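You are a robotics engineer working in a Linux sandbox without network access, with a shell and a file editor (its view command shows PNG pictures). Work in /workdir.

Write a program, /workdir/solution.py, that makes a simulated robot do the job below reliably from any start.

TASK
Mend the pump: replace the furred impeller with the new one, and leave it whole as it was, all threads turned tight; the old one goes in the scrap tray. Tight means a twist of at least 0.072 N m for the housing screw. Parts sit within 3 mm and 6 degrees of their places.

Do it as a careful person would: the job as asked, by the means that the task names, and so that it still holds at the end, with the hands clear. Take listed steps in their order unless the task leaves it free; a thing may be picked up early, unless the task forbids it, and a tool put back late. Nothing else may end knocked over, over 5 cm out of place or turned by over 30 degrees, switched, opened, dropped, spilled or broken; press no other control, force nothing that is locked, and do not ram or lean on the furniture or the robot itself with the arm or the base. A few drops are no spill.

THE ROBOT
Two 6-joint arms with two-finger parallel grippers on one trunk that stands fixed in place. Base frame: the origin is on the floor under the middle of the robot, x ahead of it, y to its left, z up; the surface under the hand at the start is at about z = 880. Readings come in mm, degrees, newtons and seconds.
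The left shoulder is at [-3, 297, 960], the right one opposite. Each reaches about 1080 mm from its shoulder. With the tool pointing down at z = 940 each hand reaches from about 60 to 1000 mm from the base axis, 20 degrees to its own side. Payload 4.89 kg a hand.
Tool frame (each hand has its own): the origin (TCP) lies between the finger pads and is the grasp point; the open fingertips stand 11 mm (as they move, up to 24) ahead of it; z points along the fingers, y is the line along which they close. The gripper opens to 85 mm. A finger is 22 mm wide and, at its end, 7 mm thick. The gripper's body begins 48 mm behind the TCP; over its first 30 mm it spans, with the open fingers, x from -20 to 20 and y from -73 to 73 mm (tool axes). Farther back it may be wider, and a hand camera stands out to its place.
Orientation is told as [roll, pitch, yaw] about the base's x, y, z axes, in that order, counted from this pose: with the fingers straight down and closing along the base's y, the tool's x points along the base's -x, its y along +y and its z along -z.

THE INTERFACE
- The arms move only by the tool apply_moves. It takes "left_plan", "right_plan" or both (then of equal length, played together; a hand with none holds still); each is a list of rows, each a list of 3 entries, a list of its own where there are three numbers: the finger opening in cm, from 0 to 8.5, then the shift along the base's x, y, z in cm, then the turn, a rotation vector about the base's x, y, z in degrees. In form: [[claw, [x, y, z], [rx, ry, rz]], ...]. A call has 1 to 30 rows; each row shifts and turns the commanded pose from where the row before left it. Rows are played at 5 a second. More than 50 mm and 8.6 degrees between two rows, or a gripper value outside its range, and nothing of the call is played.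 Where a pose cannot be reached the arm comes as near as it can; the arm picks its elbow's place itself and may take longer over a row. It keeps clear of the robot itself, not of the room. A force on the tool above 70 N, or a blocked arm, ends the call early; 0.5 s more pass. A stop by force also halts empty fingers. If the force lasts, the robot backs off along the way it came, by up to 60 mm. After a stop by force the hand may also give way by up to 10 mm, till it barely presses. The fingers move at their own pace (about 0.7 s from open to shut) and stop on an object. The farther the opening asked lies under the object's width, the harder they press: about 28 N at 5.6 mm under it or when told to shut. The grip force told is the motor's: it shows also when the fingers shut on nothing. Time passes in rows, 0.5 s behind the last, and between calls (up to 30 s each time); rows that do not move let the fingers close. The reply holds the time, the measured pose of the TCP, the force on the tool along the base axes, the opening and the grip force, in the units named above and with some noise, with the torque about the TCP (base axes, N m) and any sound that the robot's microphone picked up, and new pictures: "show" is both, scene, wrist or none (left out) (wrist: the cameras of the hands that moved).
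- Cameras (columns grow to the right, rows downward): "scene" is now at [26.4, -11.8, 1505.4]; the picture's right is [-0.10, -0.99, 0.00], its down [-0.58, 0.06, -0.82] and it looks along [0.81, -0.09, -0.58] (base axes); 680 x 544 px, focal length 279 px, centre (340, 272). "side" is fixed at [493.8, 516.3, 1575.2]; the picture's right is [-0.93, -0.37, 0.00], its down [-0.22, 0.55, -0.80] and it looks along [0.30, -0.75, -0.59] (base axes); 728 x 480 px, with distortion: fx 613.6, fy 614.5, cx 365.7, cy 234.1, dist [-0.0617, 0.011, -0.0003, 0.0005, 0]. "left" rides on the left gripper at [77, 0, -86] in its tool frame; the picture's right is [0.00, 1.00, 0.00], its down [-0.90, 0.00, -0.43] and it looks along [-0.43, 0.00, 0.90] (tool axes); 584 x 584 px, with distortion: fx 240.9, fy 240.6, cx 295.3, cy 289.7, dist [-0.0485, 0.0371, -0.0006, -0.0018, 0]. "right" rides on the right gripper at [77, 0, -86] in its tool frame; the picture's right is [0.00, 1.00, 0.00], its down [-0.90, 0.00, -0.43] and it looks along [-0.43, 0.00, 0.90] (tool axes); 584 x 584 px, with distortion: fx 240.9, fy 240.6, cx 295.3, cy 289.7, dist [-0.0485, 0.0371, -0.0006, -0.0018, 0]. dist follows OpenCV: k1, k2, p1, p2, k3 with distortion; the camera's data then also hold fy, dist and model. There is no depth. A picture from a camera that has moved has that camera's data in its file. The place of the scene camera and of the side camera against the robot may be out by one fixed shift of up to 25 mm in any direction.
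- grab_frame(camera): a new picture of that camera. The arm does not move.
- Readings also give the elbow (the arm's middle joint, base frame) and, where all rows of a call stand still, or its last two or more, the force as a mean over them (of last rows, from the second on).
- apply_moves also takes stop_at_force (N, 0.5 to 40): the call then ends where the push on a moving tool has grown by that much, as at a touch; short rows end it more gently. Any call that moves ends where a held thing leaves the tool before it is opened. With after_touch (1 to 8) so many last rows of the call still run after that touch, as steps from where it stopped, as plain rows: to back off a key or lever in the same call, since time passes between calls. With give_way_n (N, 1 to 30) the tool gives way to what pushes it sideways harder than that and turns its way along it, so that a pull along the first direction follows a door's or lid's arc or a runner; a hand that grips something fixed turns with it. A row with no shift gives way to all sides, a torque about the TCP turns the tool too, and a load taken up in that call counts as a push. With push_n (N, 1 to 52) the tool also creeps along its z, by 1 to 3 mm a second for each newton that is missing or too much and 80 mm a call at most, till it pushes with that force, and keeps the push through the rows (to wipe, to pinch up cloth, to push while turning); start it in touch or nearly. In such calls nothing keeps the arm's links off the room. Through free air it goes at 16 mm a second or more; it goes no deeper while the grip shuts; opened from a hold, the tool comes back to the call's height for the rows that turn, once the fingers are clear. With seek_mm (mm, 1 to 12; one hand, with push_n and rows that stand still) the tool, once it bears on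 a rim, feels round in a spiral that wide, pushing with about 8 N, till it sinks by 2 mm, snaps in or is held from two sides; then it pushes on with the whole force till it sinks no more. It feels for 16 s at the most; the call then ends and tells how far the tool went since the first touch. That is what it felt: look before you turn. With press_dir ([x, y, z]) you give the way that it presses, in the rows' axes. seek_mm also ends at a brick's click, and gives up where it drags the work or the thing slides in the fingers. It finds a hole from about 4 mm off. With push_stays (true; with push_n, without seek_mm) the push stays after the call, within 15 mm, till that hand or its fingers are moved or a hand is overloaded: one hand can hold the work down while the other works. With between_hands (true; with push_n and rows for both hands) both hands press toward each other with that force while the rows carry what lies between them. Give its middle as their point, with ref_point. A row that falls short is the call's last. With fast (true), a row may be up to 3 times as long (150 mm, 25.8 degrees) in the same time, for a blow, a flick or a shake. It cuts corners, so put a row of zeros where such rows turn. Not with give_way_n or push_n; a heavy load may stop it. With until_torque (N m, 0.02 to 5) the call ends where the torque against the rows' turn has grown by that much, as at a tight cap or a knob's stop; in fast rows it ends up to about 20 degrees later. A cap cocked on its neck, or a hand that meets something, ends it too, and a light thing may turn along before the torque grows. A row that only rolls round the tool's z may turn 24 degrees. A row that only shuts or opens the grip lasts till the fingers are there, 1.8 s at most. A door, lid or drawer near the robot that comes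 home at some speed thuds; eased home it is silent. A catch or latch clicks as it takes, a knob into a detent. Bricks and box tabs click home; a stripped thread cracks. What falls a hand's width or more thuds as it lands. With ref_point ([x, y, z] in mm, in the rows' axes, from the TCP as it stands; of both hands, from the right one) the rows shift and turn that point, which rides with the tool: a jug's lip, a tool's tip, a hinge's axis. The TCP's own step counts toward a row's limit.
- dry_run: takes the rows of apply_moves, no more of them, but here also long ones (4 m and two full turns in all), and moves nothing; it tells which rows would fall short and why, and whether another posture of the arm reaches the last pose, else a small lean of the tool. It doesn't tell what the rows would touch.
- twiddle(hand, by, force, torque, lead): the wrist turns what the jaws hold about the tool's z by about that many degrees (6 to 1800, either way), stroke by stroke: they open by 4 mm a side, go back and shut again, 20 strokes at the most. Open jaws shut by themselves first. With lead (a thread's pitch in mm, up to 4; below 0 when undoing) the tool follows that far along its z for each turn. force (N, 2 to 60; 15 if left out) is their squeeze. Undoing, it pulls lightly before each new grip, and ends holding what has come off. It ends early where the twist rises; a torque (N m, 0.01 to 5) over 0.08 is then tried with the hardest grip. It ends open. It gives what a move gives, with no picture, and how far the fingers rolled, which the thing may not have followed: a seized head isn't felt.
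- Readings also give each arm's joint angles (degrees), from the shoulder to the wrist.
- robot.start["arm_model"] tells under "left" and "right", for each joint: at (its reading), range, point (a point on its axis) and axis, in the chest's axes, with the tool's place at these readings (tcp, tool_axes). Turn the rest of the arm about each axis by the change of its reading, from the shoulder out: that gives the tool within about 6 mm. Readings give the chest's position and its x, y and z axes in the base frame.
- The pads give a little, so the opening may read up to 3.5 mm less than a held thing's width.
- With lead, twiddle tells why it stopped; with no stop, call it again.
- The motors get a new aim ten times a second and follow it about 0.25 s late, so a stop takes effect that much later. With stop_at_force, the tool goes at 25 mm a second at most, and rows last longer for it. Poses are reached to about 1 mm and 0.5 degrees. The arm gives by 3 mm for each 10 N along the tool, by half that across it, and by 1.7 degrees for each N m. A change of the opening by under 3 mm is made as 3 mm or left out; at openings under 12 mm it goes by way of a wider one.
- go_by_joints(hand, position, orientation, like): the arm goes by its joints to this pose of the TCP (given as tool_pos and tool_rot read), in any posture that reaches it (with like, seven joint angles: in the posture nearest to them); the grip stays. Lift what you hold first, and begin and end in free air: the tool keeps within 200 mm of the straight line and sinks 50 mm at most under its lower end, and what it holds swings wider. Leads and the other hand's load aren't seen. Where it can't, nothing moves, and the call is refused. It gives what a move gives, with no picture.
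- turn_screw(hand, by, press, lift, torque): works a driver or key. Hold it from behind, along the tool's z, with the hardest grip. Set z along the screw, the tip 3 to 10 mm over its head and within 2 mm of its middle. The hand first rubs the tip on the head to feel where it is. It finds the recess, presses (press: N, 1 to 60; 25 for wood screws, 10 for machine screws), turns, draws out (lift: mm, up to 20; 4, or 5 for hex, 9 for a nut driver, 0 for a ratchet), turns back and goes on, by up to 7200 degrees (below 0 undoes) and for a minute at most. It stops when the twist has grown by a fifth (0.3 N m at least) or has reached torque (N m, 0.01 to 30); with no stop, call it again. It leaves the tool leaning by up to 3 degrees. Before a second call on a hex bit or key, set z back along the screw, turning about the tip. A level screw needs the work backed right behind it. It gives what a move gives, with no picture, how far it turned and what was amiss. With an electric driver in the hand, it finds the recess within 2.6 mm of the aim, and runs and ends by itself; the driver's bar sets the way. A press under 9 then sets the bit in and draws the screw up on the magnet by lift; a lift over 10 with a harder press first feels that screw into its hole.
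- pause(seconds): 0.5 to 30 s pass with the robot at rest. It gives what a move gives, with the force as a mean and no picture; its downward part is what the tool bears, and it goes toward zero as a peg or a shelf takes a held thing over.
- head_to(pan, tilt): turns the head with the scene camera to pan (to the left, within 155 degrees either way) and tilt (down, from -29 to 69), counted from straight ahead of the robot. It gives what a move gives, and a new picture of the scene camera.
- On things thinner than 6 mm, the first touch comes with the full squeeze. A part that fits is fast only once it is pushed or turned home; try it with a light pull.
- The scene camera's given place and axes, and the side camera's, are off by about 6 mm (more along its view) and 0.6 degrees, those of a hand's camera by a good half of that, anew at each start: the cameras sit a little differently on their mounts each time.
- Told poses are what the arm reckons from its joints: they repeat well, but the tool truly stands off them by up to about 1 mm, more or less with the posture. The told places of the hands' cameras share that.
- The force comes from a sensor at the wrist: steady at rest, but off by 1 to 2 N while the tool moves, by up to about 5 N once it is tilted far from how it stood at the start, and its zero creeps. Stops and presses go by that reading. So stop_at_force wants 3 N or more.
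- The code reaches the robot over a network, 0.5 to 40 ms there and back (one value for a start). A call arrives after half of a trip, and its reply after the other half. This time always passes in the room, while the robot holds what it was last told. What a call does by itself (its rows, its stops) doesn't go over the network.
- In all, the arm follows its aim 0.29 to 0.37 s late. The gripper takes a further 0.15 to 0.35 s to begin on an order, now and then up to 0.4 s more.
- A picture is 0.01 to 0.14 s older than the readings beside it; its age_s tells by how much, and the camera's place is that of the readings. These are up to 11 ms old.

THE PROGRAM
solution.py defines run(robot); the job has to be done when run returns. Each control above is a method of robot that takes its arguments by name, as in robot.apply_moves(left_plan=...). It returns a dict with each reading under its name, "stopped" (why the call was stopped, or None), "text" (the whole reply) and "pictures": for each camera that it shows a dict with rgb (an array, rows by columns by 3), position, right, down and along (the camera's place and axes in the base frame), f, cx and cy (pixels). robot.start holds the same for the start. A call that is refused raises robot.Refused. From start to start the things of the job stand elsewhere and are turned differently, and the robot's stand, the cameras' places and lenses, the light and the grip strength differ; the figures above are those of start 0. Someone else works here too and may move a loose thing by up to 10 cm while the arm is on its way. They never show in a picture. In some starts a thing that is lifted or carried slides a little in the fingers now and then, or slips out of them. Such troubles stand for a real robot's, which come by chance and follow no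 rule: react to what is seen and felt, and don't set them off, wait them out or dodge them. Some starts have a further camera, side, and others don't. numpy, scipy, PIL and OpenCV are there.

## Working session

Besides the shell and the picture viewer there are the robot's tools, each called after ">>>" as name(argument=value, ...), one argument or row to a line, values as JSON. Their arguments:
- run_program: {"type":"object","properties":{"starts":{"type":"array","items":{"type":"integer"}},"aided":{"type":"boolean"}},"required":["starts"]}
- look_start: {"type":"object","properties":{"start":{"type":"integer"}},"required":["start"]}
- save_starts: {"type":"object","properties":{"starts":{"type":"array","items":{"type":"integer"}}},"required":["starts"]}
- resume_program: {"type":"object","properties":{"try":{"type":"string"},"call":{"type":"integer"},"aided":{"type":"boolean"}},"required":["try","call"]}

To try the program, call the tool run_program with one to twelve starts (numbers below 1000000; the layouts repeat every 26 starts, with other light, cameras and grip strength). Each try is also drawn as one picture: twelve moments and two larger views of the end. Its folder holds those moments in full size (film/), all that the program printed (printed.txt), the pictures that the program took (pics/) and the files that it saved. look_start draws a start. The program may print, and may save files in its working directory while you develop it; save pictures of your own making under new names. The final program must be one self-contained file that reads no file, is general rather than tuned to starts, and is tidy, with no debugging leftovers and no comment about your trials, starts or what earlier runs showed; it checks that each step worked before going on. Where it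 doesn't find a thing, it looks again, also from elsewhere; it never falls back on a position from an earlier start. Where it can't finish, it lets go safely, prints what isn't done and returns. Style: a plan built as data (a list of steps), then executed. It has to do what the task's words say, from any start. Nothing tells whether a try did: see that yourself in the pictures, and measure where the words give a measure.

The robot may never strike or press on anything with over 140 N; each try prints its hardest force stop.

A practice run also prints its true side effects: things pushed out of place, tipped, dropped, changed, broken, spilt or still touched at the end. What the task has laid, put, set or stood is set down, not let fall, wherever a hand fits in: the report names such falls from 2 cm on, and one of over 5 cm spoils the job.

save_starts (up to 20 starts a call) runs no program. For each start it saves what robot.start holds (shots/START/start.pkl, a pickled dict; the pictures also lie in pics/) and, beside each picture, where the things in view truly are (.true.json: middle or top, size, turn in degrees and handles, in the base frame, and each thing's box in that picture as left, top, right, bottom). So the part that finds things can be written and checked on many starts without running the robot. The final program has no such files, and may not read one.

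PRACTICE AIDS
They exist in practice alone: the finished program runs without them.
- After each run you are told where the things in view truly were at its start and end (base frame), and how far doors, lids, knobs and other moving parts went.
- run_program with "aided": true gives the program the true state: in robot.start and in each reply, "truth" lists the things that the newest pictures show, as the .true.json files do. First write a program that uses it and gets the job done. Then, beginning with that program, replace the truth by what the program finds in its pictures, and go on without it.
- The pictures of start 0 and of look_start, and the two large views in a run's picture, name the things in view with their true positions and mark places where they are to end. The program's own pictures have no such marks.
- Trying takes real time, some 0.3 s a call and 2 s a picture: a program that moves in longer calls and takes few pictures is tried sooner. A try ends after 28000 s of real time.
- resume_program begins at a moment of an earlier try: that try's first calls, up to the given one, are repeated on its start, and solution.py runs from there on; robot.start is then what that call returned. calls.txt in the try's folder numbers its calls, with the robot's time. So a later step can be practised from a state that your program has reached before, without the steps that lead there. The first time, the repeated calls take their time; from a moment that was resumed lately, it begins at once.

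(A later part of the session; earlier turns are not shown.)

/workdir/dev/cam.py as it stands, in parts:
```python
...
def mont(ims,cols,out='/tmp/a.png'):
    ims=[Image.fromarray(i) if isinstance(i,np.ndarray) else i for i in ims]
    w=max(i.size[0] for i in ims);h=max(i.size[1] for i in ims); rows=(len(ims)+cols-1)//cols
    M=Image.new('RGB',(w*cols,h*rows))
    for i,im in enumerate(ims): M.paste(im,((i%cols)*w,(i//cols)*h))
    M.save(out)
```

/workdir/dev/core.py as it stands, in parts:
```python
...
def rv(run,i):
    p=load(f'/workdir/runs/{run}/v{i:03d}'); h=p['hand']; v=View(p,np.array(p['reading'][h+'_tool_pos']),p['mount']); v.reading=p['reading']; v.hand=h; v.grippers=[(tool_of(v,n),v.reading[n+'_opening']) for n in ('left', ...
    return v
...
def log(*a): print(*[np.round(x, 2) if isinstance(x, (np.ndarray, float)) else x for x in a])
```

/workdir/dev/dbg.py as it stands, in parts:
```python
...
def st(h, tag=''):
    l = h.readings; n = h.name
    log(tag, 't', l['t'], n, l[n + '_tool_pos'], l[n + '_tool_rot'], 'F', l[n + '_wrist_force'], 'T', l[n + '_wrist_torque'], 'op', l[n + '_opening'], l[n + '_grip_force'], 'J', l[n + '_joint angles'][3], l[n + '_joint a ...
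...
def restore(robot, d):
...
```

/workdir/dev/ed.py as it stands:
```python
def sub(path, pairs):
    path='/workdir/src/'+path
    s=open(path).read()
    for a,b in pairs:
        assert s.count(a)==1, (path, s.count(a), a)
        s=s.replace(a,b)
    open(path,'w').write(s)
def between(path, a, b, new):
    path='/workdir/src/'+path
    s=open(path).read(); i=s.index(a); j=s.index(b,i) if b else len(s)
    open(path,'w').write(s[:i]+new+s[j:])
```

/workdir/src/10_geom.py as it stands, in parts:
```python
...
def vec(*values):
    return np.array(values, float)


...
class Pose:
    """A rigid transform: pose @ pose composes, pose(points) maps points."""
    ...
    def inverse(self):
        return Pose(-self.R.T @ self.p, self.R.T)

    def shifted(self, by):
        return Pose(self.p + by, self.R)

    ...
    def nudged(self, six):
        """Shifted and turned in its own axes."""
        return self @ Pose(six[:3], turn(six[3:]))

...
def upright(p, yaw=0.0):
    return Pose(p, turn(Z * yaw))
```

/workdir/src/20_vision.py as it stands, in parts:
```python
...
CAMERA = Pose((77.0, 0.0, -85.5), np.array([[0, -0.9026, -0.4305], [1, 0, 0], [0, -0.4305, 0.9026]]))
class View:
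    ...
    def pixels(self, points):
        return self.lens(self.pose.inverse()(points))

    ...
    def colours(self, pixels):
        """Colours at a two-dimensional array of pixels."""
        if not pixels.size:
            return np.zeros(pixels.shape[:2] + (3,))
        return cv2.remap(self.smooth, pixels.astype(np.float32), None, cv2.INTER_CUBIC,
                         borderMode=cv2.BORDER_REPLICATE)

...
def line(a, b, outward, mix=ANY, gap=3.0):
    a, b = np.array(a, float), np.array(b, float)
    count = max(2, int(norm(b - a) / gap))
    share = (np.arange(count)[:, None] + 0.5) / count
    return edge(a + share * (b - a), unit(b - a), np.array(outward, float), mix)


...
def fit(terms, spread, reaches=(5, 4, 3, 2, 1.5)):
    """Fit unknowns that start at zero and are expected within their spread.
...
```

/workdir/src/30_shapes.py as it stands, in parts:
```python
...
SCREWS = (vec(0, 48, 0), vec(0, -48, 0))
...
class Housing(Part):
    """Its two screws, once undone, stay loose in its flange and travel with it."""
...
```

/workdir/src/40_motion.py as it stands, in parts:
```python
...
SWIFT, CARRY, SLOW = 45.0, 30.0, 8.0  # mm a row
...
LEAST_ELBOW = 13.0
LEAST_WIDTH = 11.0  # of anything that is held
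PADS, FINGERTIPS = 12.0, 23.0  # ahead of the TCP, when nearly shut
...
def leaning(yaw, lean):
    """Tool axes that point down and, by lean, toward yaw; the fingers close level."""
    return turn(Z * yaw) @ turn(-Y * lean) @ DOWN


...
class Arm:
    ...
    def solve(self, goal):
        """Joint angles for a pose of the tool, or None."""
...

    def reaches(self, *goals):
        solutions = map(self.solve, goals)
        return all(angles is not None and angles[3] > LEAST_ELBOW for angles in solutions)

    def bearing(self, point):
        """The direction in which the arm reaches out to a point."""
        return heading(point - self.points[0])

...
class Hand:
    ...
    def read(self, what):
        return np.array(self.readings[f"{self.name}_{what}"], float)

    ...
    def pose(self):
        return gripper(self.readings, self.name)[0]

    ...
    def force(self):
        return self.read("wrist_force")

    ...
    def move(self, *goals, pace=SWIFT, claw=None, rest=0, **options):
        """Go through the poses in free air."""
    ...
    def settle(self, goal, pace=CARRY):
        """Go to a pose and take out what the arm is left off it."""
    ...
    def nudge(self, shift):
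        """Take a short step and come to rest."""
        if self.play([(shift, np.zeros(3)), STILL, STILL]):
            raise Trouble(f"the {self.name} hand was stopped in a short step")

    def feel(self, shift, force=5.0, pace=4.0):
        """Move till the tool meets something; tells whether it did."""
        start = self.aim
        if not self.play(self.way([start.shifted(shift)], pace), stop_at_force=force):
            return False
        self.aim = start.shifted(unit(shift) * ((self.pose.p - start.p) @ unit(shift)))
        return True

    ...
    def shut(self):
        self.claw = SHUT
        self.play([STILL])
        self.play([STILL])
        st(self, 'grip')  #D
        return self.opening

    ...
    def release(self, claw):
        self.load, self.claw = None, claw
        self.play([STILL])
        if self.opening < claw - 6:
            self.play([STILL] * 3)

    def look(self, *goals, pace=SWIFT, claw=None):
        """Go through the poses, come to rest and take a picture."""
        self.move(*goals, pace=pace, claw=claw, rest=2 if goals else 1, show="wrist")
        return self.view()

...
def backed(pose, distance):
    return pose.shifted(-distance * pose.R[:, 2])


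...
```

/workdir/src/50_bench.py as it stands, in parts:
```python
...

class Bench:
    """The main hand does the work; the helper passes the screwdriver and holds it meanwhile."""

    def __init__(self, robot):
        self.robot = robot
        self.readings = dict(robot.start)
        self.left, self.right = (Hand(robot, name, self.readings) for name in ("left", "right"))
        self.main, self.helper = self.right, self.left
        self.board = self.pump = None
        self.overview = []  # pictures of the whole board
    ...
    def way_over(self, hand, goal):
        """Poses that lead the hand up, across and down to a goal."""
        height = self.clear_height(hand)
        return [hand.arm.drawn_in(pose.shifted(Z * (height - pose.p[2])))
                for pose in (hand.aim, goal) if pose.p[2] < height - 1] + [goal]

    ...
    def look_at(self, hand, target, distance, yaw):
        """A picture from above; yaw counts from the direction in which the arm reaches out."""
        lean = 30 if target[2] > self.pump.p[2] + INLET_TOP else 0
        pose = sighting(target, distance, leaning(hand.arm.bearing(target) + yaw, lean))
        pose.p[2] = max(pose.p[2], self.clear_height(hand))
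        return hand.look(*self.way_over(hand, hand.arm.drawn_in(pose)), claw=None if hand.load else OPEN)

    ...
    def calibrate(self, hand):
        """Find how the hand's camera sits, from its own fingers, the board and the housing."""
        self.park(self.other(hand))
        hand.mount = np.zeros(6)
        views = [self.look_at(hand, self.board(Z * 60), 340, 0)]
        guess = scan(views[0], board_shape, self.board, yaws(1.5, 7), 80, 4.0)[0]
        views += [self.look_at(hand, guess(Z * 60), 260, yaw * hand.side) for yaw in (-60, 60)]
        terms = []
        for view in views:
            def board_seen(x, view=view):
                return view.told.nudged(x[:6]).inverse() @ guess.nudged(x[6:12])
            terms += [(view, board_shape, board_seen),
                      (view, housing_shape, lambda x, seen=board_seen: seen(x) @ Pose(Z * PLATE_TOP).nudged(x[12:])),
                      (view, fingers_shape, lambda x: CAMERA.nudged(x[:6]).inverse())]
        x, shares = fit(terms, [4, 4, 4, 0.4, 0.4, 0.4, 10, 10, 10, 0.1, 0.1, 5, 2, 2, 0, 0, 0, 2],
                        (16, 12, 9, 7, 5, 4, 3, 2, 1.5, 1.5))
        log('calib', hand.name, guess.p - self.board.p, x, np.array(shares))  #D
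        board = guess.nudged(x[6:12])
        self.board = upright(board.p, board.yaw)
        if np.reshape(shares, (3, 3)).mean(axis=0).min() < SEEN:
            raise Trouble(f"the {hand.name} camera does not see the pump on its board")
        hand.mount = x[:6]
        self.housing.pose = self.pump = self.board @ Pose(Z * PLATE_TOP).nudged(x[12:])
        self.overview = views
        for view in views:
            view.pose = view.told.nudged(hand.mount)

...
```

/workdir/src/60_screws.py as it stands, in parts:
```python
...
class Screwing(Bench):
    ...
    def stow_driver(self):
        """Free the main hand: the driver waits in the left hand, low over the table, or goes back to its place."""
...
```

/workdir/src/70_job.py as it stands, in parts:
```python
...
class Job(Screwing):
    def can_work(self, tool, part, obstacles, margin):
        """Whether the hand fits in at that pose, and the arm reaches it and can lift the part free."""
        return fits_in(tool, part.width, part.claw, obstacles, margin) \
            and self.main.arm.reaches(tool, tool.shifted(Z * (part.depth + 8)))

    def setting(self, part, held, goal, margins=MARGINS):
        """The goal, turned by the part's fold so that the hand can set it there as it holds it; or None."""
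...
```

View /tmp/a.png

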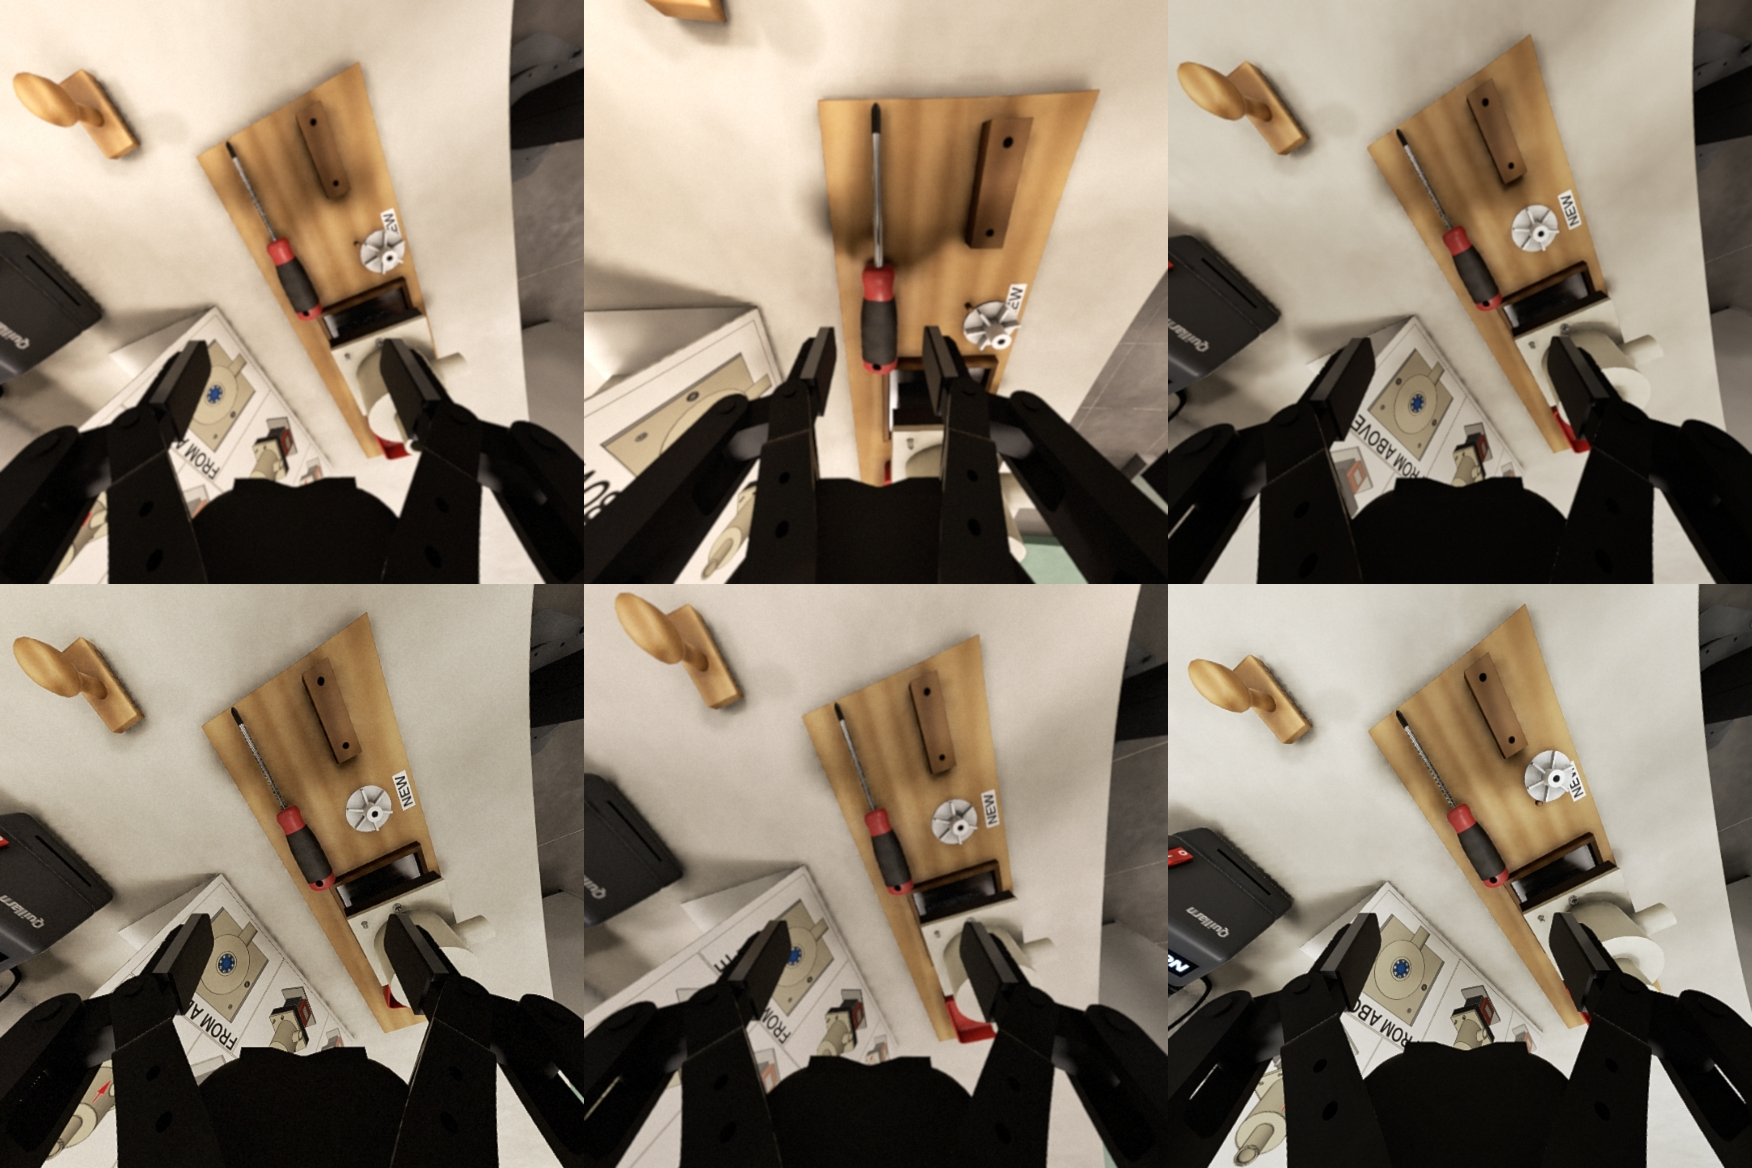

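```bash
cd /workdir && cat > dev/t51.py <<'E'
import sys,re,time; sys.path.insert(0,'/workdir/dev')
from core import *
def rough_mount(views):
    found=[]
    for x,y in product((0,-6,6),(0,-6,6)):
        start=vec(x,y,0,0,0,0)
        more,shares=fit([(view,fingers_shape,lambda more: CAMERA.nudged(start+more).inverse()) for view in views],vec(5,5,5,0,0,0),(12,9,7,5,3,2))
        found.append((np.mean(shares),start+more))
    return found
for run in sorted(glob.glob('/workdir/runs/040_*'))+sorted(glob.glob('/workdir/runs/039_*')):
    run=os.path.basename(run)
    L=[l for l in open(f'/workdir/runs/{run}/log.txt') if l.startswith('calib')]
    for k,l in enumerate(L[:2]):
        a=[np.array(s.split(),float) for s in re.findall(r'\[([^]]*)\]',l)]
        views=[rv(run,3*k+i) for i in (1,2,3)]
        t=time.time(); f=rough_mount(views); b=max(f,key=lambda q:q[0])
        log(run,k,'joint',a[1][:3],'rough',b[1][:3],float(b[0]),'n good',sum(q[0]>b[0]-.05 for q in f),round(time.time()-t,1))
E
python3 dev/t51.py
```

```text
040_start200 0 joint [ 0.6  -3.98  2.22] rough [-0.37 -3.26  1.47] 0.74 n good 3 0.3
040_start200 1 joint [ 2.81 -2.43  0.85] rough [ 2.71 -2.56  0.81] 0.95 n good 3 0.3
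040_start201 0 joint [ 2.94 -0.8  -5.08] rough [ 3.38 -1.53 -4.64] 0.89 n good 2 0.3
040_start201 1 joint [ 1.31 -1.74  4.29] rough [ 0.84 -1.89  4.27] 0.95 n good 1 0.3
040_start202 0 joint [-1.48  1.53 -0.09] rough [-2.21  1.39 -0.07] 0.92 n good 3 0.3
040_start202 1 joint [0.66 3.74 5.86] rough [0.69 3.85 5.78] 0.97 n good 2 0.3
040_start203 0 joint [-0.09  0.45  1.36] rough [0.36 0.79 1.29] 0.89 n good 2 0.3
040_start203 1 joint [-2.52  1.    3.19] rough [-1.9   1.22  3.09] 0.99 n good 3 0.3
040_start204 0 joint [ 2.16 -2.55  1.81] rough [ 2.14 -2.26  1.18] 0.75 n good 3 0.3
040_start204 1 joint [ 3.07 -0.8   2.05] rough [ 2.38 -0.58  1.53] 0.77 n good 2 0.3
040_start205 0 joint [ 0.3  -0.55 -8.52] rough [ 0.34 -0.65 -8.53] 0.86 n good 2 0.3
040_start205 1 joint [-0.27  0.82  1.63] rough [-1.01  1.42  1.43] 0.97 n good 2 0.3
040_start206 0 joint [-2.15  2.3  -4.47] rough [-0.99  2.15 -4.42] 0.97 n good 4 0.3
040_start206 1 joint [-3.03 -1.43  1.91] rough [-2.66 -1.39  1.84] 0.94 n good 3 0.3
040_start207 0 joint [ 3.79  2.23 -3.95] rough [ 4.07  1.96 -3.82] 0.98 n good 4 0.3
040_start207 1 joint [-1.46  3.8   3.26] rough [-1.3   4.34  3.2 ] 0.92 n good 2 0.3
040_start208 0 joint [ 0.87 -1.55  7.11] rough [ 0.9  -1.54  7.13] 0.88 n good 1 0.3
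040_start208 1 joint [-0.16 -0.99 -5.77] rough [-0.47 -0.86 -5.85] 1.0 n good 2 0.3
040_start209 0 joint [0.94 1.37 1.47] rough [1.27 1.05 1.57] 1.0 n good 2 0.3
040_start209 1 joint [ 3.62  4.66 -0.19] rough [ 2.99  4.91 -0.32] 0.95 n good 3 0.3
040_start210 0 joint [-0.62 -1.54 -3.13] rough [-0.71 -6.41  6.7 ] 0.86 n good 1 0.3
040_start210 1 joint [-1.17 -2.59 -1.17] rough [-0.71 -6.45  6.71] 0.9 n good 1 0.3
040_start211 0 joint [2.6  1.77 2.1 ] rough [2.98 2.18 2.12] 0.98 n good 4 0.3
040_start211 1 joint [-1.41  0.96  0.47] rough [-1.83  1.57  0.35] 0.95 n good 3 0.3
039_start124 0 joint [-1.72 -1.6   7.15] rough [-1.9  -1.3   7.06] 0.85 n good 1 0.3
039_start124 1 joint [ 1.12  0.26 -4.1 ] rough [ 1.51  0.2  -4.07] 0.98 n good 3 0.3
039_start127 0 joint [-2.83 -1.84 -3.56] rough [-3.75 -1.78 -3.68] 0.88 n good 3 0.3
039_start127 1 joint [ 1.03  0.53 -4.09] rough [ 1.65  0.56 -4.11] 0.95 n good 3 0.3
039_start136 0 joint [1.58 0.88 3.29] rough [1.43 1.39 2.76] 0.74 n good 2 0.3
039_start136 1 joint [-0.61 -2.12 -0.48] rough [-0.44 -2.94 -0.2 ] 0.95 n good 2 0.3
039_start137 0 joint [-1.43  1.14 -0.15] rough [-1.24  1.57 -0.  ] 0.8 n good 4 0.3
039_start137 1 joint [-0.33  0.26 -1.92] rough [-0.61  0.17 -1.86] 0.96 n good 3 0.3
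039_start138 0 joint [ 2.43 -0.51 -2.  ] rough [ 2.21 -0.04 -2.73] 0.7 n good 3 0.3
039_start138 1 joint [ 0.04  0.9  -5.23] rough [ 0.09  0.7  -5.1 ] 0.91 n good 3 0.3
039_start139 0 joint [-1.16 -1.13 -2.84] rough [-0.64 -1.51 -2.4 ] 0.81 n good 2 0.3
039_start139 1 joint [ 0.81 -4.72  3.9 ] rough [ 0.21 -4.82  3.97] 1.0 n good 2 0.3
039_start140 0 joint [-1.83  2.57  3.87] rough [-1.54  2.85  3.84] 0.99 n good 2 0.3
039_start140 1 joint [-1.54 -0.82 -8.31] rough [-1.55 -1.8  -7.94] 0.95 n good 3 0.3
039_start141 0 joint [-2.3   2.48  1.97] rough [-1.45  2.2   2.1 ] 0.94 n good 3 0.3
039_start141 1 joint [ 1.12 -1.04  1.44] rough [ 1.81 -1.47  2.19] 0.71 n good 2 0.3
039_start142 0 joint [1.47 1.53 1.19] rough [1.89 2.52 0.92] 0.92 n good 5 0.3
039_start142 1 joint [1.46 1.3  6.14] rough [1.28 0.89 6.28] 0.91 n good 2 0.3
039_start143 0 joint [-4.37  3.04  3.08] rough [-4.6   3.38  3.  ] 0.88 n good 2 0.3
039_start143 1 joint [1.3  1.01 4.71] rough [2.   0.42 4.96] 0.96 n good 2 0.3
039_start144 0 joint [2.97 0.36 1.59] rough [ 2.34 -0.62  1.91] 0.99 n good 2 0.3
039_start144 1 joint [3.4  1.6  4.99] rough [3.22 1.65 4.72] 0.75 n good 2 0.3
039_start145 0 joint [ 4.7   1.02 -4.18] rough [ 4.11  0.2  -4.02] 0.94 n good 3 0.3
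039_start145 1 joint [-3.36 -1.02 -0.82] rough [-3.84 -1.12 -0.94] 0.89 n good 3 0.3
```

```bash
cd /workdir && python3 - <<'E'
import sys; sys.path.insert(0,'dev')
from ed import *
sub('50_bench.py',[
('''class Bench:
''','''def rough_mount(views):
    """How a hand's camera is shifted on its mount, from where it sees the open fingers."""
    best = (0.0, np.zeros(6))
    for shift in product(range(-8, 9, 4), range(-8, 9, 4), (-5, 5)):
        start = vec(*shift, 0, 0, 0)
        x, shares = fit([(view, fingers_shape, lambda x: CAMERA.nudged(start + x).inverse()) for view in views],
                        vec(5, 5, 5, 0, 0, 0), (12, 9, 7, 5, 3, 2))
        best = max(best, (np.mean(shares), start + x), key=lambda found: found[0])
    return best[1]


class Bench:
'''),
('''        terms = []
        for view in views:
            def board_seen(x, view=view):
                return view.told.nudged(x[:6]).inverse() @ guess.nudged(x[6:12])
''','''        rough, terms = rough_mount(views), []
        guess = guess.shifted(views[0].told.R @ rough[:3])
        for view in views:
            def board_seen(x, view=view):
                return view.told.nudged(rough + x[:6]).inverse() @ guess.nudged(x[6:12])
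'''),
("lambda x: CAMERA.nudged(x[:6]).inverse())]\n        x, shares","lambda x: CAMERA.nudged(rough + x[:6]).inverse())]\n        x, shares"),
("hand.mount = x[:6]","hand.mount = rough + x[:6]"),
("guess.p - self.board.p, x, np","guess.p - self.board.p, rough, x, np"),
])
E
cat > dev/t52.py <<'E'
import sys,re,time; sys.path.insert(0,'/workdir/dev')
from core import *
# replays calibrate on saved pictures
class H: pass
for run in ['040_start210','040_start208','040_start205','040_start200','040_start206']:
    L=open(f'/workdir/runs/{run}/log.txt').read().split('\n')
    l=[l for l in L if l.startswith('board')][0]; p=np.array(re.findall(r'\[([^]]*)\]',l)[0].split(),float)
    b=Bench.__new__(Bench); b.board=upright((*p[:2],890),float(l.split()[-2])); b.housing=Housing(); b.park=lambda h:None; b.other=lambda h:None
    vs=[rv(run,i) for i in (1,2,3)]
    for v in vs: v.pose=v.told
    b.look_at=lambda *a: vs.pop(0)
    h=H(); h.name='x'; h.side=1
    b.calibrate(h); log(run,h.mount,b.board.p,b.pump.p)
E
python3 dev/t52.py; grep -h "calib\|pump " runs/040_start208/log.txt | head -5 | cut -c1-200
```

```text
calib x [ 9.2   0.98 -8.82] [-0.71 -6.41  6.71  0.    0.    0.  ] [-0.16 -0.04  0.15  0.04  0.19  0.23 -4.11 -3.83  8.28 -0.02 -0.03 -0.02  0.1   0.01  0.    0.    0.    0.01] [0.83 0.91 0.95 0.6  0.89 0.85 0.76 0.86 0.99]
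040_start210 [-0.87 -6.45  6.86  0.04  0.19  0.23] [794.98 -70.64 889.46] [795.08 -70.63 955.46]
calib x [-10.11  19.74  -7.11] [ 0.9  -1.54  7.14  0.    0.    0.  ] [-0.02 -0.03 -0.01 -0.01  0.01  0.   -2.18 -1.95  6.22  0.05  0.01 -0.08 -0.04 -0.22  0.    0.    0.   -0.12] [0.76 0.86 0.99 0.52 0.76 0.85 0.68 0.72 0.81]
040_start208 [ 0.88 -1.57  7.13 -0.01  0.01  0.  ] [ 795.57 -119.51  889.11] [ 795.53 -119.73  955.11]
calib x [  0.64 -17.36   7.42] [ 0.34 -0.65 -8.53  0.    0.    0.  ] [-0.04  0.1  -0.01  0.04  0.02 -0.01  3.7   5.51 -8.1  -0.04 -0.   -0.43  0.06 -0.06  0.    0.    0.    0.01] [0.88 0.92 0.85 0.68 0.91 0.77 0.87 0.87 0.97]
040_start205 [ 0.3  -0.56 -8.54  0.04  0.02 -0.01] [794.72 -70.46 889.31] [794.77 -70.52 955.31]
calib x [-21.83   6.52  -2.71] [-0.36 -3.26  1.45  0.    0.    0.  ] [ 0.98 -0.72  0.77 -0.19 -0.16  0.58 -0.27  3.07  1.06 -0.09  0.03 -0.06  0.15 -0.09  0.    0.    0.   -0.1 ] [0.88 0.86 0.96 0.75 0.9  1.   0.9  0.78 0.99]
040_start200 [ 0.61 -3.98  2.22 -0.19 -0.16  0.58] [795.03  29.58 888.35] [795.18  29.48 954.35]
calib x [-20.52 -12.85   4.93] [-0.99  2.15 -4.43  0.    0.    0.  ] [-1.17  0.15 -0.06  0.08  0.49 -0.09  3.33  3.22 -6.4  -0.02  0.07 -0.13 -0.46 -0.48  0.    0.    0.   -0.13] [0.77 0.88 0.97 0.72 0.68 0.93 0.75 0.71 1.  ]
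040_start206 [-2.16  2.3  -4.49  0.08  0.49 -0.09] [ 845.59 -119.83  888.52] [ 845.13 -120.3   954.52]
STEP find the pump t 0.0
STEP calibrate the helper's camera t 2.8
calib left [-12.  20.   0.] [ 0.87 -1.55  7.11 -0.    0.02 -0.   -0.29 -2.18 -0.87  0.05  0.01 -0.07 -0.02 -0.21  0.    0.    0.   -0.11] [0.76 0.86 0.99 0.52 0.76 0.85 0.68 0.71 0.81]
STEP calibrate the main hand's camera t 17.5
calib right [4. 4. 0.] [-0.16 -0.99 -5.77 -0.07 -0.14 -0.02 -4.01 -3.63  0.68  0.05 -0.04  0.71  0.08 -0.58  0.    0.    0.    0.03] [0.85 0.9  1.   0.68 0.88 1.   0.74 0.8  1.  ]
```

```bash
cd /workdir && cat > dev/t53.py <<'E'
import sys,re,time; sys.path.insert(0,'/workdir/dev')
from core import *
ims=[]
for run in ['040_start200','040_start203','040_start206']:
    S=eval(open(f'/workdir/runs/{run}/step4.txt').read()); board=Pose(S['board'][1],np.array(S['board'][2])); log(board.p,board.yaw)
    for i in (7,8):
        v=rv(run,i)
        xs=np.arange(-60,20,.2); ys=np.arange(-290,-150,.2)
        g=np.stack(np.broadcast_arrays(xs[None,:],ys[::-1][:,None],16.),-1)
        im=np.clip(v.colours(v.pixels(board(g)))*1.5,0,255).astype(np.uint8)
        im=Image.fromarray(im); d=ImageDraw.Draw(im)
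        for x in range(-60,20,10): d.line([(x+60)*5,0,(x+60)*5,10],fill='cyan'); d.text(((x+60)*5+2,10),str(x),fill='cyan')
        for y in range(-290,-150,10): d.line([0,(-150-y)*5,10,(-150-y)*5],fill='cyan'); d.text((12,(-150-y)*5-5),str(y),fill='cyan')
        ims.append(im)
mont(ims,6)
E
python3 dev/t53.py
```

```text
[794.67  28.84 889.56] 0.02
[794.53 -20.15 889.72] 0.02
[ 844.58 -119.31  889.01] 0.15
```

View /tmp/a.png

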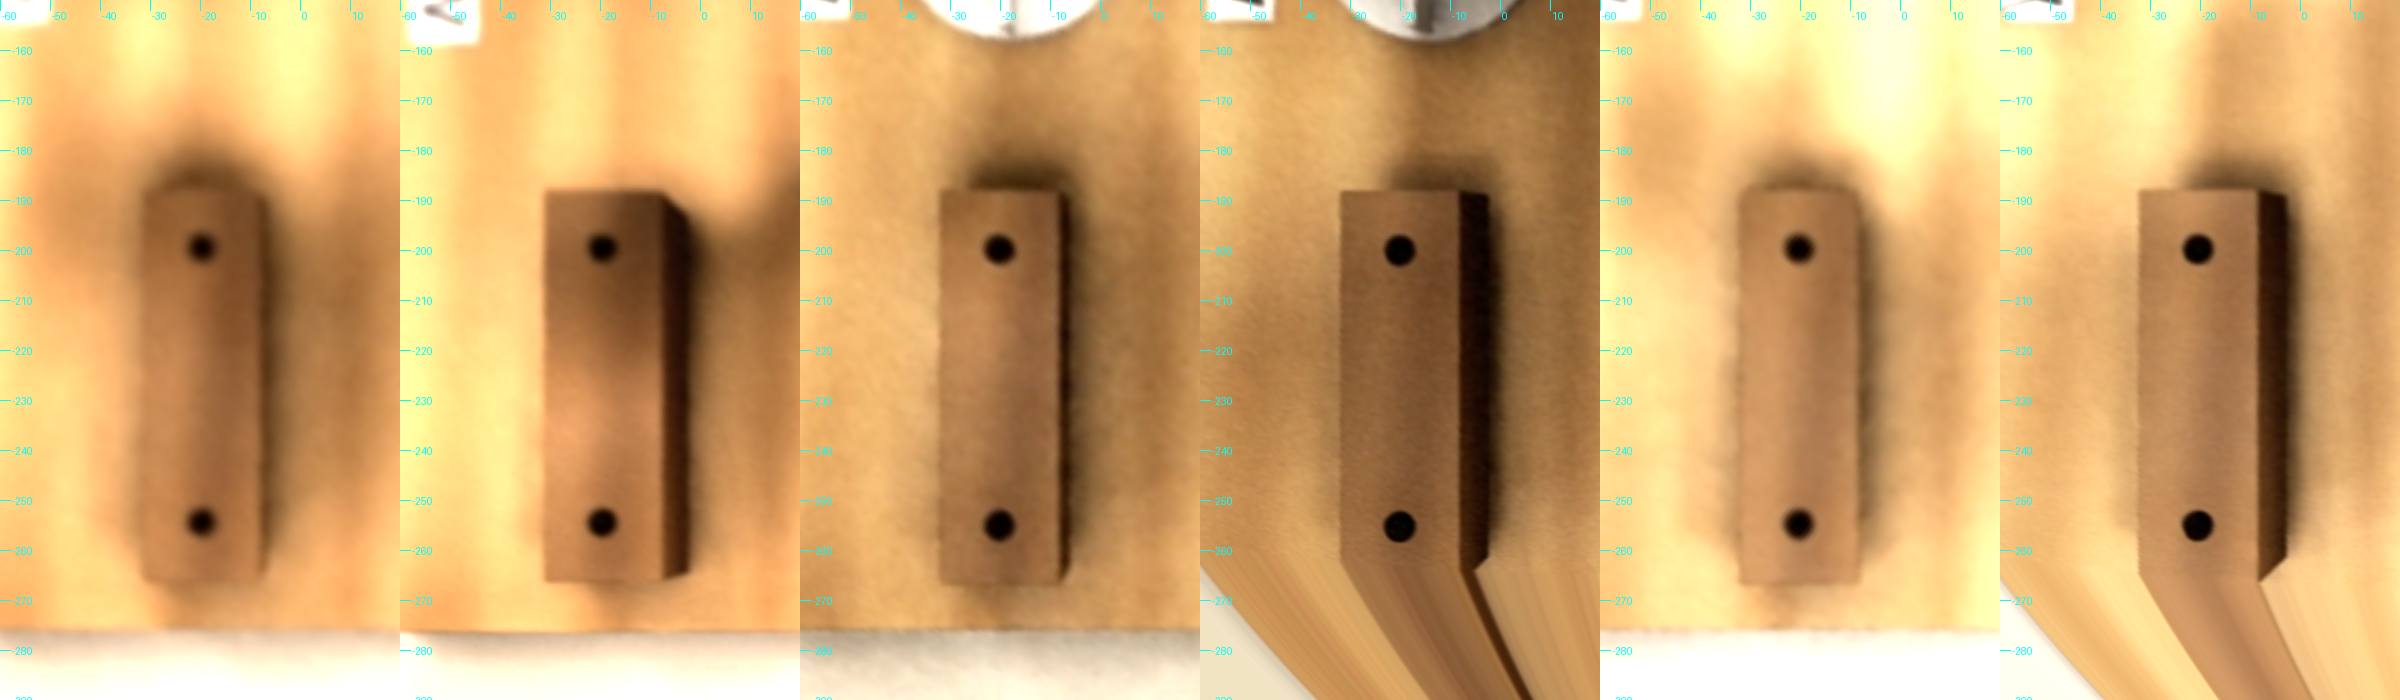

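```bash
cd /workdir && cp -r src src_bak040 && grep -n "STEP" runs/040_start200/log.txt runs/040_start203/log.txt | cut -c1-120; head -5 runs/040_start200/calls.txt; grep -n "t=33[0-9]\|t 33[0-9]\| 33[0-9]\.[0-9]" runs/040_start200/calls.txt | head; cat dev/e_seat.py | head -12 | cut -c1-200
```

```text
runs/040_start200/log.txt:1:STEP find the pump t 0.0
runs/040_start200/log.txt:3:STEP calibrate the helper's camera t 2.9
runs/040_start200/log.txt:8:STEP calibrate the main hand's camera t 17.1
runs/040_start200/log.txt:13:STEP note the places t 30.2
runs/040_start200/log.txt:56:STEP undo the first screw t 30.2
runs/040_start200/log.txt:110:STEP undo the second screw t 197.7
runs/040_start200/log.txt:152:STEP take off the housing t 297.7
runs/040_start200/log.txt:179:STEP take off the strainer t 380.9
runs/040_start200/log.txt:197:STEP put the furred impeller in the scrap tray t 417.4
runs/040_start200/log.txt:217:STEP fit the new impeller t 451.6
runs/040_start200/log.txt:239:STEP fit the strainer t 494.1
runs/040_start200/log.txt:258:STEP fit the housing t 532.4
runs/040_start200/log.txt:291:STEP tighten the first screw t 598.1
runs/040_start200/log.txt:353:STEP tighten the second screw t 754.9
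runs/040_start200/log.txt:401:STEP put the screwdriver back t 867.6
runs/040_start200/log.txt:411:STEP clear the hands t 905.7
runs/040_start203/log.txt:1:STEP find the pump t 0.0
runs/040_start203/log.txt:3:STEP calibrate the helper's camera t 2.8
runs/040_start203/log.txt:8:STEP calibrate the main hand's camera t 17.1
runs/040_start203/log.txt:13:STEP note the places t 30.0
runs/040_start203/log.txt:56:STEP undo the first screw t 30.0
runs/040_start203/log.txt:116:STEP undo the second screw t 228.4
runs/040_start203/log.txt:158:STEP take off the housing t 327.7
runs/040_start203/log.txt:181:STEP take off the strainer t 396.8
runs/040_start203/log.txt:199:STEP put the furred impeller in the scrap tray t 435.1
runs/040_start203/log.txt:210:STEP put the furred impeller in the scrap tray t 454.4
runs/040_start203/log.txt:223:STEP fit the new impeller t 474.1
runs/040_start203/log.txt:245:STEP fit the strainer t 518.0
runs/040_start203/log.txt:264:STEP fit the housing t 555.7
runs/040_start203/log.txt:297:STEP tighten the first screw t 620.6
runs/040_start203/log.txt:355:STEP tighten the second screw t 771.9
runs/040_start203/log.txt:400:STEP put the screwdriver back t 882.4
runs/040_start203/log.txt:416:STEP clear the hands t 947.0
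1 1.5 s apply_moves
2 2.9 s apply_moves
3 4.0 s head_to
4 9.7 s apply_moves
5 12.7 s apply_moves
136:136 331.2 s apply_moves
137:137 332.4 s apply_moves
138:138 334.2 s apply_moves
139:139 336.7 s apply_moves
import sys
state=open('/workdir/runs/021_start16/step11.txt').read()
print('STATE = '+state)
print('''
def screws(o):
    return [(t['centre'], t['tilt']) for t in o.get('truth') or [] if t['name'] == 'housing screw']
def peek(robot, job, tag, keep=False):
    o = robot.grab_frame(camera='right'); job.readings.update(o)
    if keep: save(job.right)
    h = job.left; s = screws(o)
    log(tag, 'z', h.pose.p[2] - 1040.6, 'F', h.force, s)
    return s
```

```bash
cd /workdir && sed -n 196,222p runs/040_start203/log.txt | cut -c1-220; sed -n 152,160p runs/040_start200/log.txt | cut -c1-200;  awk '$2>=295 && $2<=340' runs/040_start200/calls.txt | tr '\n' ';'
```

```text
      left [ 0.49 -0.69  0.2 ]
  pic 43 right
      fit strainer [665.39 109.49 879.75] 0.0 0.7 share 0.89 colour 1.0
STEP put the furred impeller in the scrap tray t 435.1
  pic 44 right
      fit scrap tray [786.62 124.29 890.09] -19.1 0.0 share 0.88 colour 1.0
  pic 45 right
      fit furred impeller [795.07 -19.89 955.53] 0.1 0.2 share 0.9 colour 1.0
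grip for furred impeller 5 20 8.0
  pic 46 right
      fit furred impeller [795.08 -19.93 955.99] -0.0 0.1 share 0.73 colour 1.0
      fit furred impeller [795.16 -19.8  955.72] -0.1 0.0 share 0.75 colour 1.0
grip t 449.9 right [794.5, -21.5, 994.2] [0.1, -5.0, 48.6] F [-1.2, -0.8, 0.5] T [0.13, -0.15, 0.0] op 16.0 28.5 J 45.1 -30.0 
TROUBLE the furred impeller cannot be set down as it is held t 453.0
STEP put the furred impeller in the scrap tray t 454.4
  pic 47 right
      fit scrap tray [786.24 124.32 890.14] -18.8 0.1 share 0.68 colour 1.0
  pic 48 right
      in hand furred impeller jump 0.37 [-0.01 -0.    0.2 ] [0.07 0.   0.2 ] -0.5 pad -3.79 0.43
      reckoned [785.86 123.44 929.23]
      fit scrap tray [786.8  124.06 890.14] -19.2 0.1 share 0.79 colour 1.0
   STOP right 468.4 stopped in row 16 (right hand): the force on the tool changed by as much as was asked; the commanded pose now lies on the row's line, as far along as 
put t 468.4 right [784.7, 123.3, 932.4] [-0.5, -5.1, 29.7] F [-1.4, -1.8, 1.4] T [0.23, -0.17, 0.01] op 16.0 28.6 J 22.4 -1.2 stopped in row 16 (right hand): the force on the tool changed by as much as was asked; the com
      left [ 0.17 -0.43 -0.21]
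  pic 49 right
      fit furred impeller [785.83 123.75 893.97] -19.2 0.3 share 0.9 colour 1.0
      fit scrap tray [786.58 124.15 890.14] -19.3 0.1 share 0.9 colour 1.0
STEP take off the housing t 297.7
  pic 31 left
      in hand screwdriver jump 0.85 [-0.85 -0.    0.  ] [-0.06 -0.    0.01] -0.0 pad 0.87 0.56
closing 179.77
grip t 318.5 right [775.4, -110.9, 1037.1] [0.1, -45.1, 89.9] F [0.5, -2.3, -3.5] T [0.46, 0.09, -0.06] op 27.1 22.0 J 71.3 -89.5 
taken [-87.06  -0.     6.46] [117.44  -0.     5.75]
roll 0.28
   STOP right 331.2 stopped in row 9 (right hand): the force on the tool changed by as much as was asked; the commanded pose now lies on the row's line, as far along as t
  pic 32 right
116 296.8 s apply_moves;117 297.7 s apply_moves;118 297.7 s grab_frame;119 301.5 s apply_moves;120 303.3 s apply_moves;121 307.1 s apply_moves;122 307.9 s apply_moves;123 309.0 s apply_moves;124 310.2 s apply_moves;125 311.4 s apply_moves;126 312.6 s apply_moves;127 315.6 s apply_moves;128 317.7 s apply_moves;129 318.5 s apply_moves;130 319.9 s apply_moves;131 322.1 s apply_moves;132 323.1 s apply_moves;133 325.5 s apply_moves;134 327.4 s apply_moves;135 329.0 s apply_moves;136 331.2 s apply_moves;137 332.4 s apply_moves;138 334.2 s apply_moves;139 336.7 s apply_moves;140 340.0 s apply_moves;
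```

```bash
cd /workdir && python3 - <<'E'
import sys; sys.path.insert(0,'dev')
from ed import *
sub('40_motion.py',[
('''    def reaches(self, *goals):
        solutions = map(self.solve, goals)
        return all(angles is not None and angles[3] > LEAST_ELBOW for angles in solutions)''',
'''    def reaches(self, *goals, spare=0.0):
        solutions = map(self.solve, goals)
        return all(angles is not None and angles[3] > LEAST_ELBOW + spare for angles in solutions)'''),
('LEAST_WIDTH = 11.0','LEAST_WIDTH = 3.5'),
])
sub('70_job.py',[("tool.shifted(Z * (part.depth + 8)))\n\n    def setting","tool.shifted(Z * (part.depth + 8)), spare=margin / 4)\n\n    def setting")])
E
(echo "STATE = $(cat runs/040_start200/step6.txt)"; cat <<'E'
def S(o, tag=''):
    log('  ', tag, [(t['centre'], t.get('tilt')) for t in o.get('truth') or [] if t['name'] == 'housing screw'])
def peek(job, tag, other=False):
    h = job.main
    h.look(); st(h, tag); S(job.readings, tag)
def run(robot):
    job = restore(robot, STATE)
    job.stow_driver()
    hand = job.main
    LEAN = 12
    holes = [job.board(vec(-20, -200, 16)), job.board(vec(-20, -255, 16))]
    for side, hole in zip((1, -1), holes):
        head = job.pump(SCREWS[0] * side + 12 * Z)
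        axes = leaning(job.pump.yaw - 90 * side, LEAN)
        inhand = vec(-4, 0, FINGERTIPS - 3.0)
        tool = Pose(head - axes @ inhand, axes)
        log('reach', hand.arm.solve(tool), hand.arm.solve(tool.shifted(Z * 90)))
        hand.look(*job.way_over(hand, backed(tool, 40)), claw=22); S(job.readings)
        hand.settle(backed(tool, 12)); peek(job, 'over')
        log('met', hand.feel(tool.p - hand.aim.p, 4, 2.5)); peek(job, 'down')
        hand.shut(); peek(job, 'shut')
        for dz in (1, 1, 2, 4, 6):
            hand.nudge(Z * dz); st(hand, 'lift')
        peek(job, 'lifted')
        axes = leaning(hand.arm.bearing(hole), LEAN)
        at = Pose(hole + 14 * Z - axes @ inhand, axes)   # tip on the block's top
        hand.look(backed(hand.aim, 10), *job.way_over(hand, at.shifted(Z * 25))[0:], pace=CARRY); S(job.readings)
        hand.settle(at.shifted(Z * 5), pace=SLOW); peek(job, 'over block')
        for k in range(22):
            hand.nudge(-0.8 * Z); st(hand, 'in %.1f' % (hand.pose.p[2] - at.p[2]))
            if k == 0: f0 = hand.force[2]
            if hand.force[2] - f0 > 2.5: break
        peek(job, 'in block')
        hand.release(22); peek(job, 'released')
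        hand.move(hand.aim.shifted(Z * 25), pace=SLOW); peek(job, 'left')
    job.look_at(hand, holes[0], 160, 0); S(job.readings)
E
) | dev/mk.sh
```

```text
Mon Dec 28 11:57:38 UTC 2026
```

>>> resume_program(
  try="040_start200",
  call=118,
  aided=true,
)

```text
start 200: the program crashed; ended at 399 s after 65 calls; force stops 0; side effects: none; picture: runs/041_start200/film.png
truly, at the start (base frame, mm): new impeller middle [751.0, -79.0, 903.0], turned -169.0 degrees; pump housing middle [786.0, 30.0, 998.0], turned -90.0 degrees; housing screw middle [795.0, 78.0, 957.0], turned -90.0 degrees; housing screw middle [795.0, -18.0, 957.0], turned -90.0 degrees; drainpump scrap top [805.0, 220.0, 894.0], turned -90.0 degrees; scrap tray middle [805.0, 220.0, 904.0], turned -90.0 degrees
truly, at the end (base frame, mm): new impeller middle [751.0, -79.0, 903.0], turned -169.0 degrees; pump housing middle [786.0, 30.0, 998.0], turned -90.0 degrees; housing screw middle [774.0, -171.0, 902.0], turned -177.0 degrees; housing screw middle [795.0, -18.0, 962.0], turned 126.0 degrees; drainpump scrap top [805.0, 220.0, 894.0], turned -90.0 degrees; pump motor middle [795.0, 30.0, 934.0], turned -90.0 degrees; drain pump job board middle [805.0, 30.0, 893.0], turned -90.0 degrees; cross screwdriver middle [851.0, -147.0, 905.0], turned -90.0 degrees; scrap tray middle [805.0, 220.0, 904.0], turned -90.0 degrees; drain pump leaflet middle [1062.0, 114.0, 1013.0], turned -89.0 degrees; washed stamp middle [950.0, -310.0, 915.0], turned -90.0 degrees; ticket printer power switch middle [1104.0, -250.0, 944.0], turned to -0.0 degrees (shut 0.0, open 24.0)
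truly, parts that move: ticket printer power switch turns from 0 (shut) to 24 (open) degrees: -0 at the start, -0 to -0 on the way, -0 at the end; ticket printer print key slides from 0 (shut) to 3 (open) mm: -0 at the start, -0 to -0 on the way, -0 at the end; ticket printer lid turns from 0 (shut) to 95 (open) degrees: -0 at the start, -0 to -0 on the way, -0 at the end; tickets drawer slides from 0 (shut) to 390 (open) mm: 0 at the start, 0 to 0 on the way, 0 at the end
Traceback (most recent call last):
  File "solution.py", line 1838, in run
    hand.look(*job.way_over(hand, backed(tool, 40)), claw=22); S(job.readings)
    ~~~~~~~~~^^^^^^^^^^^^^^^^^^^^^^^^^^^^^^^^^^^^^^^^^^^^^^^^
  File "solution.py", line 849, in look
    self.move(*goals, pace=pace, claw=claw, rest=2 if goals else 1, show="wrist")
    ~~~~~~~~~^^^^^^^^^^^^^^^^^^^^^^^^^^^^^^^^^^^^^^^^^^^^^^^^^^^^^^^^^^^^^^^^^^^^
  File "solution.py", line 793, in move
    raise Trouble(f"the {self.name} hand fell short of its goal")
<run_path>.Trouble: the left hand fell short of its goal
```

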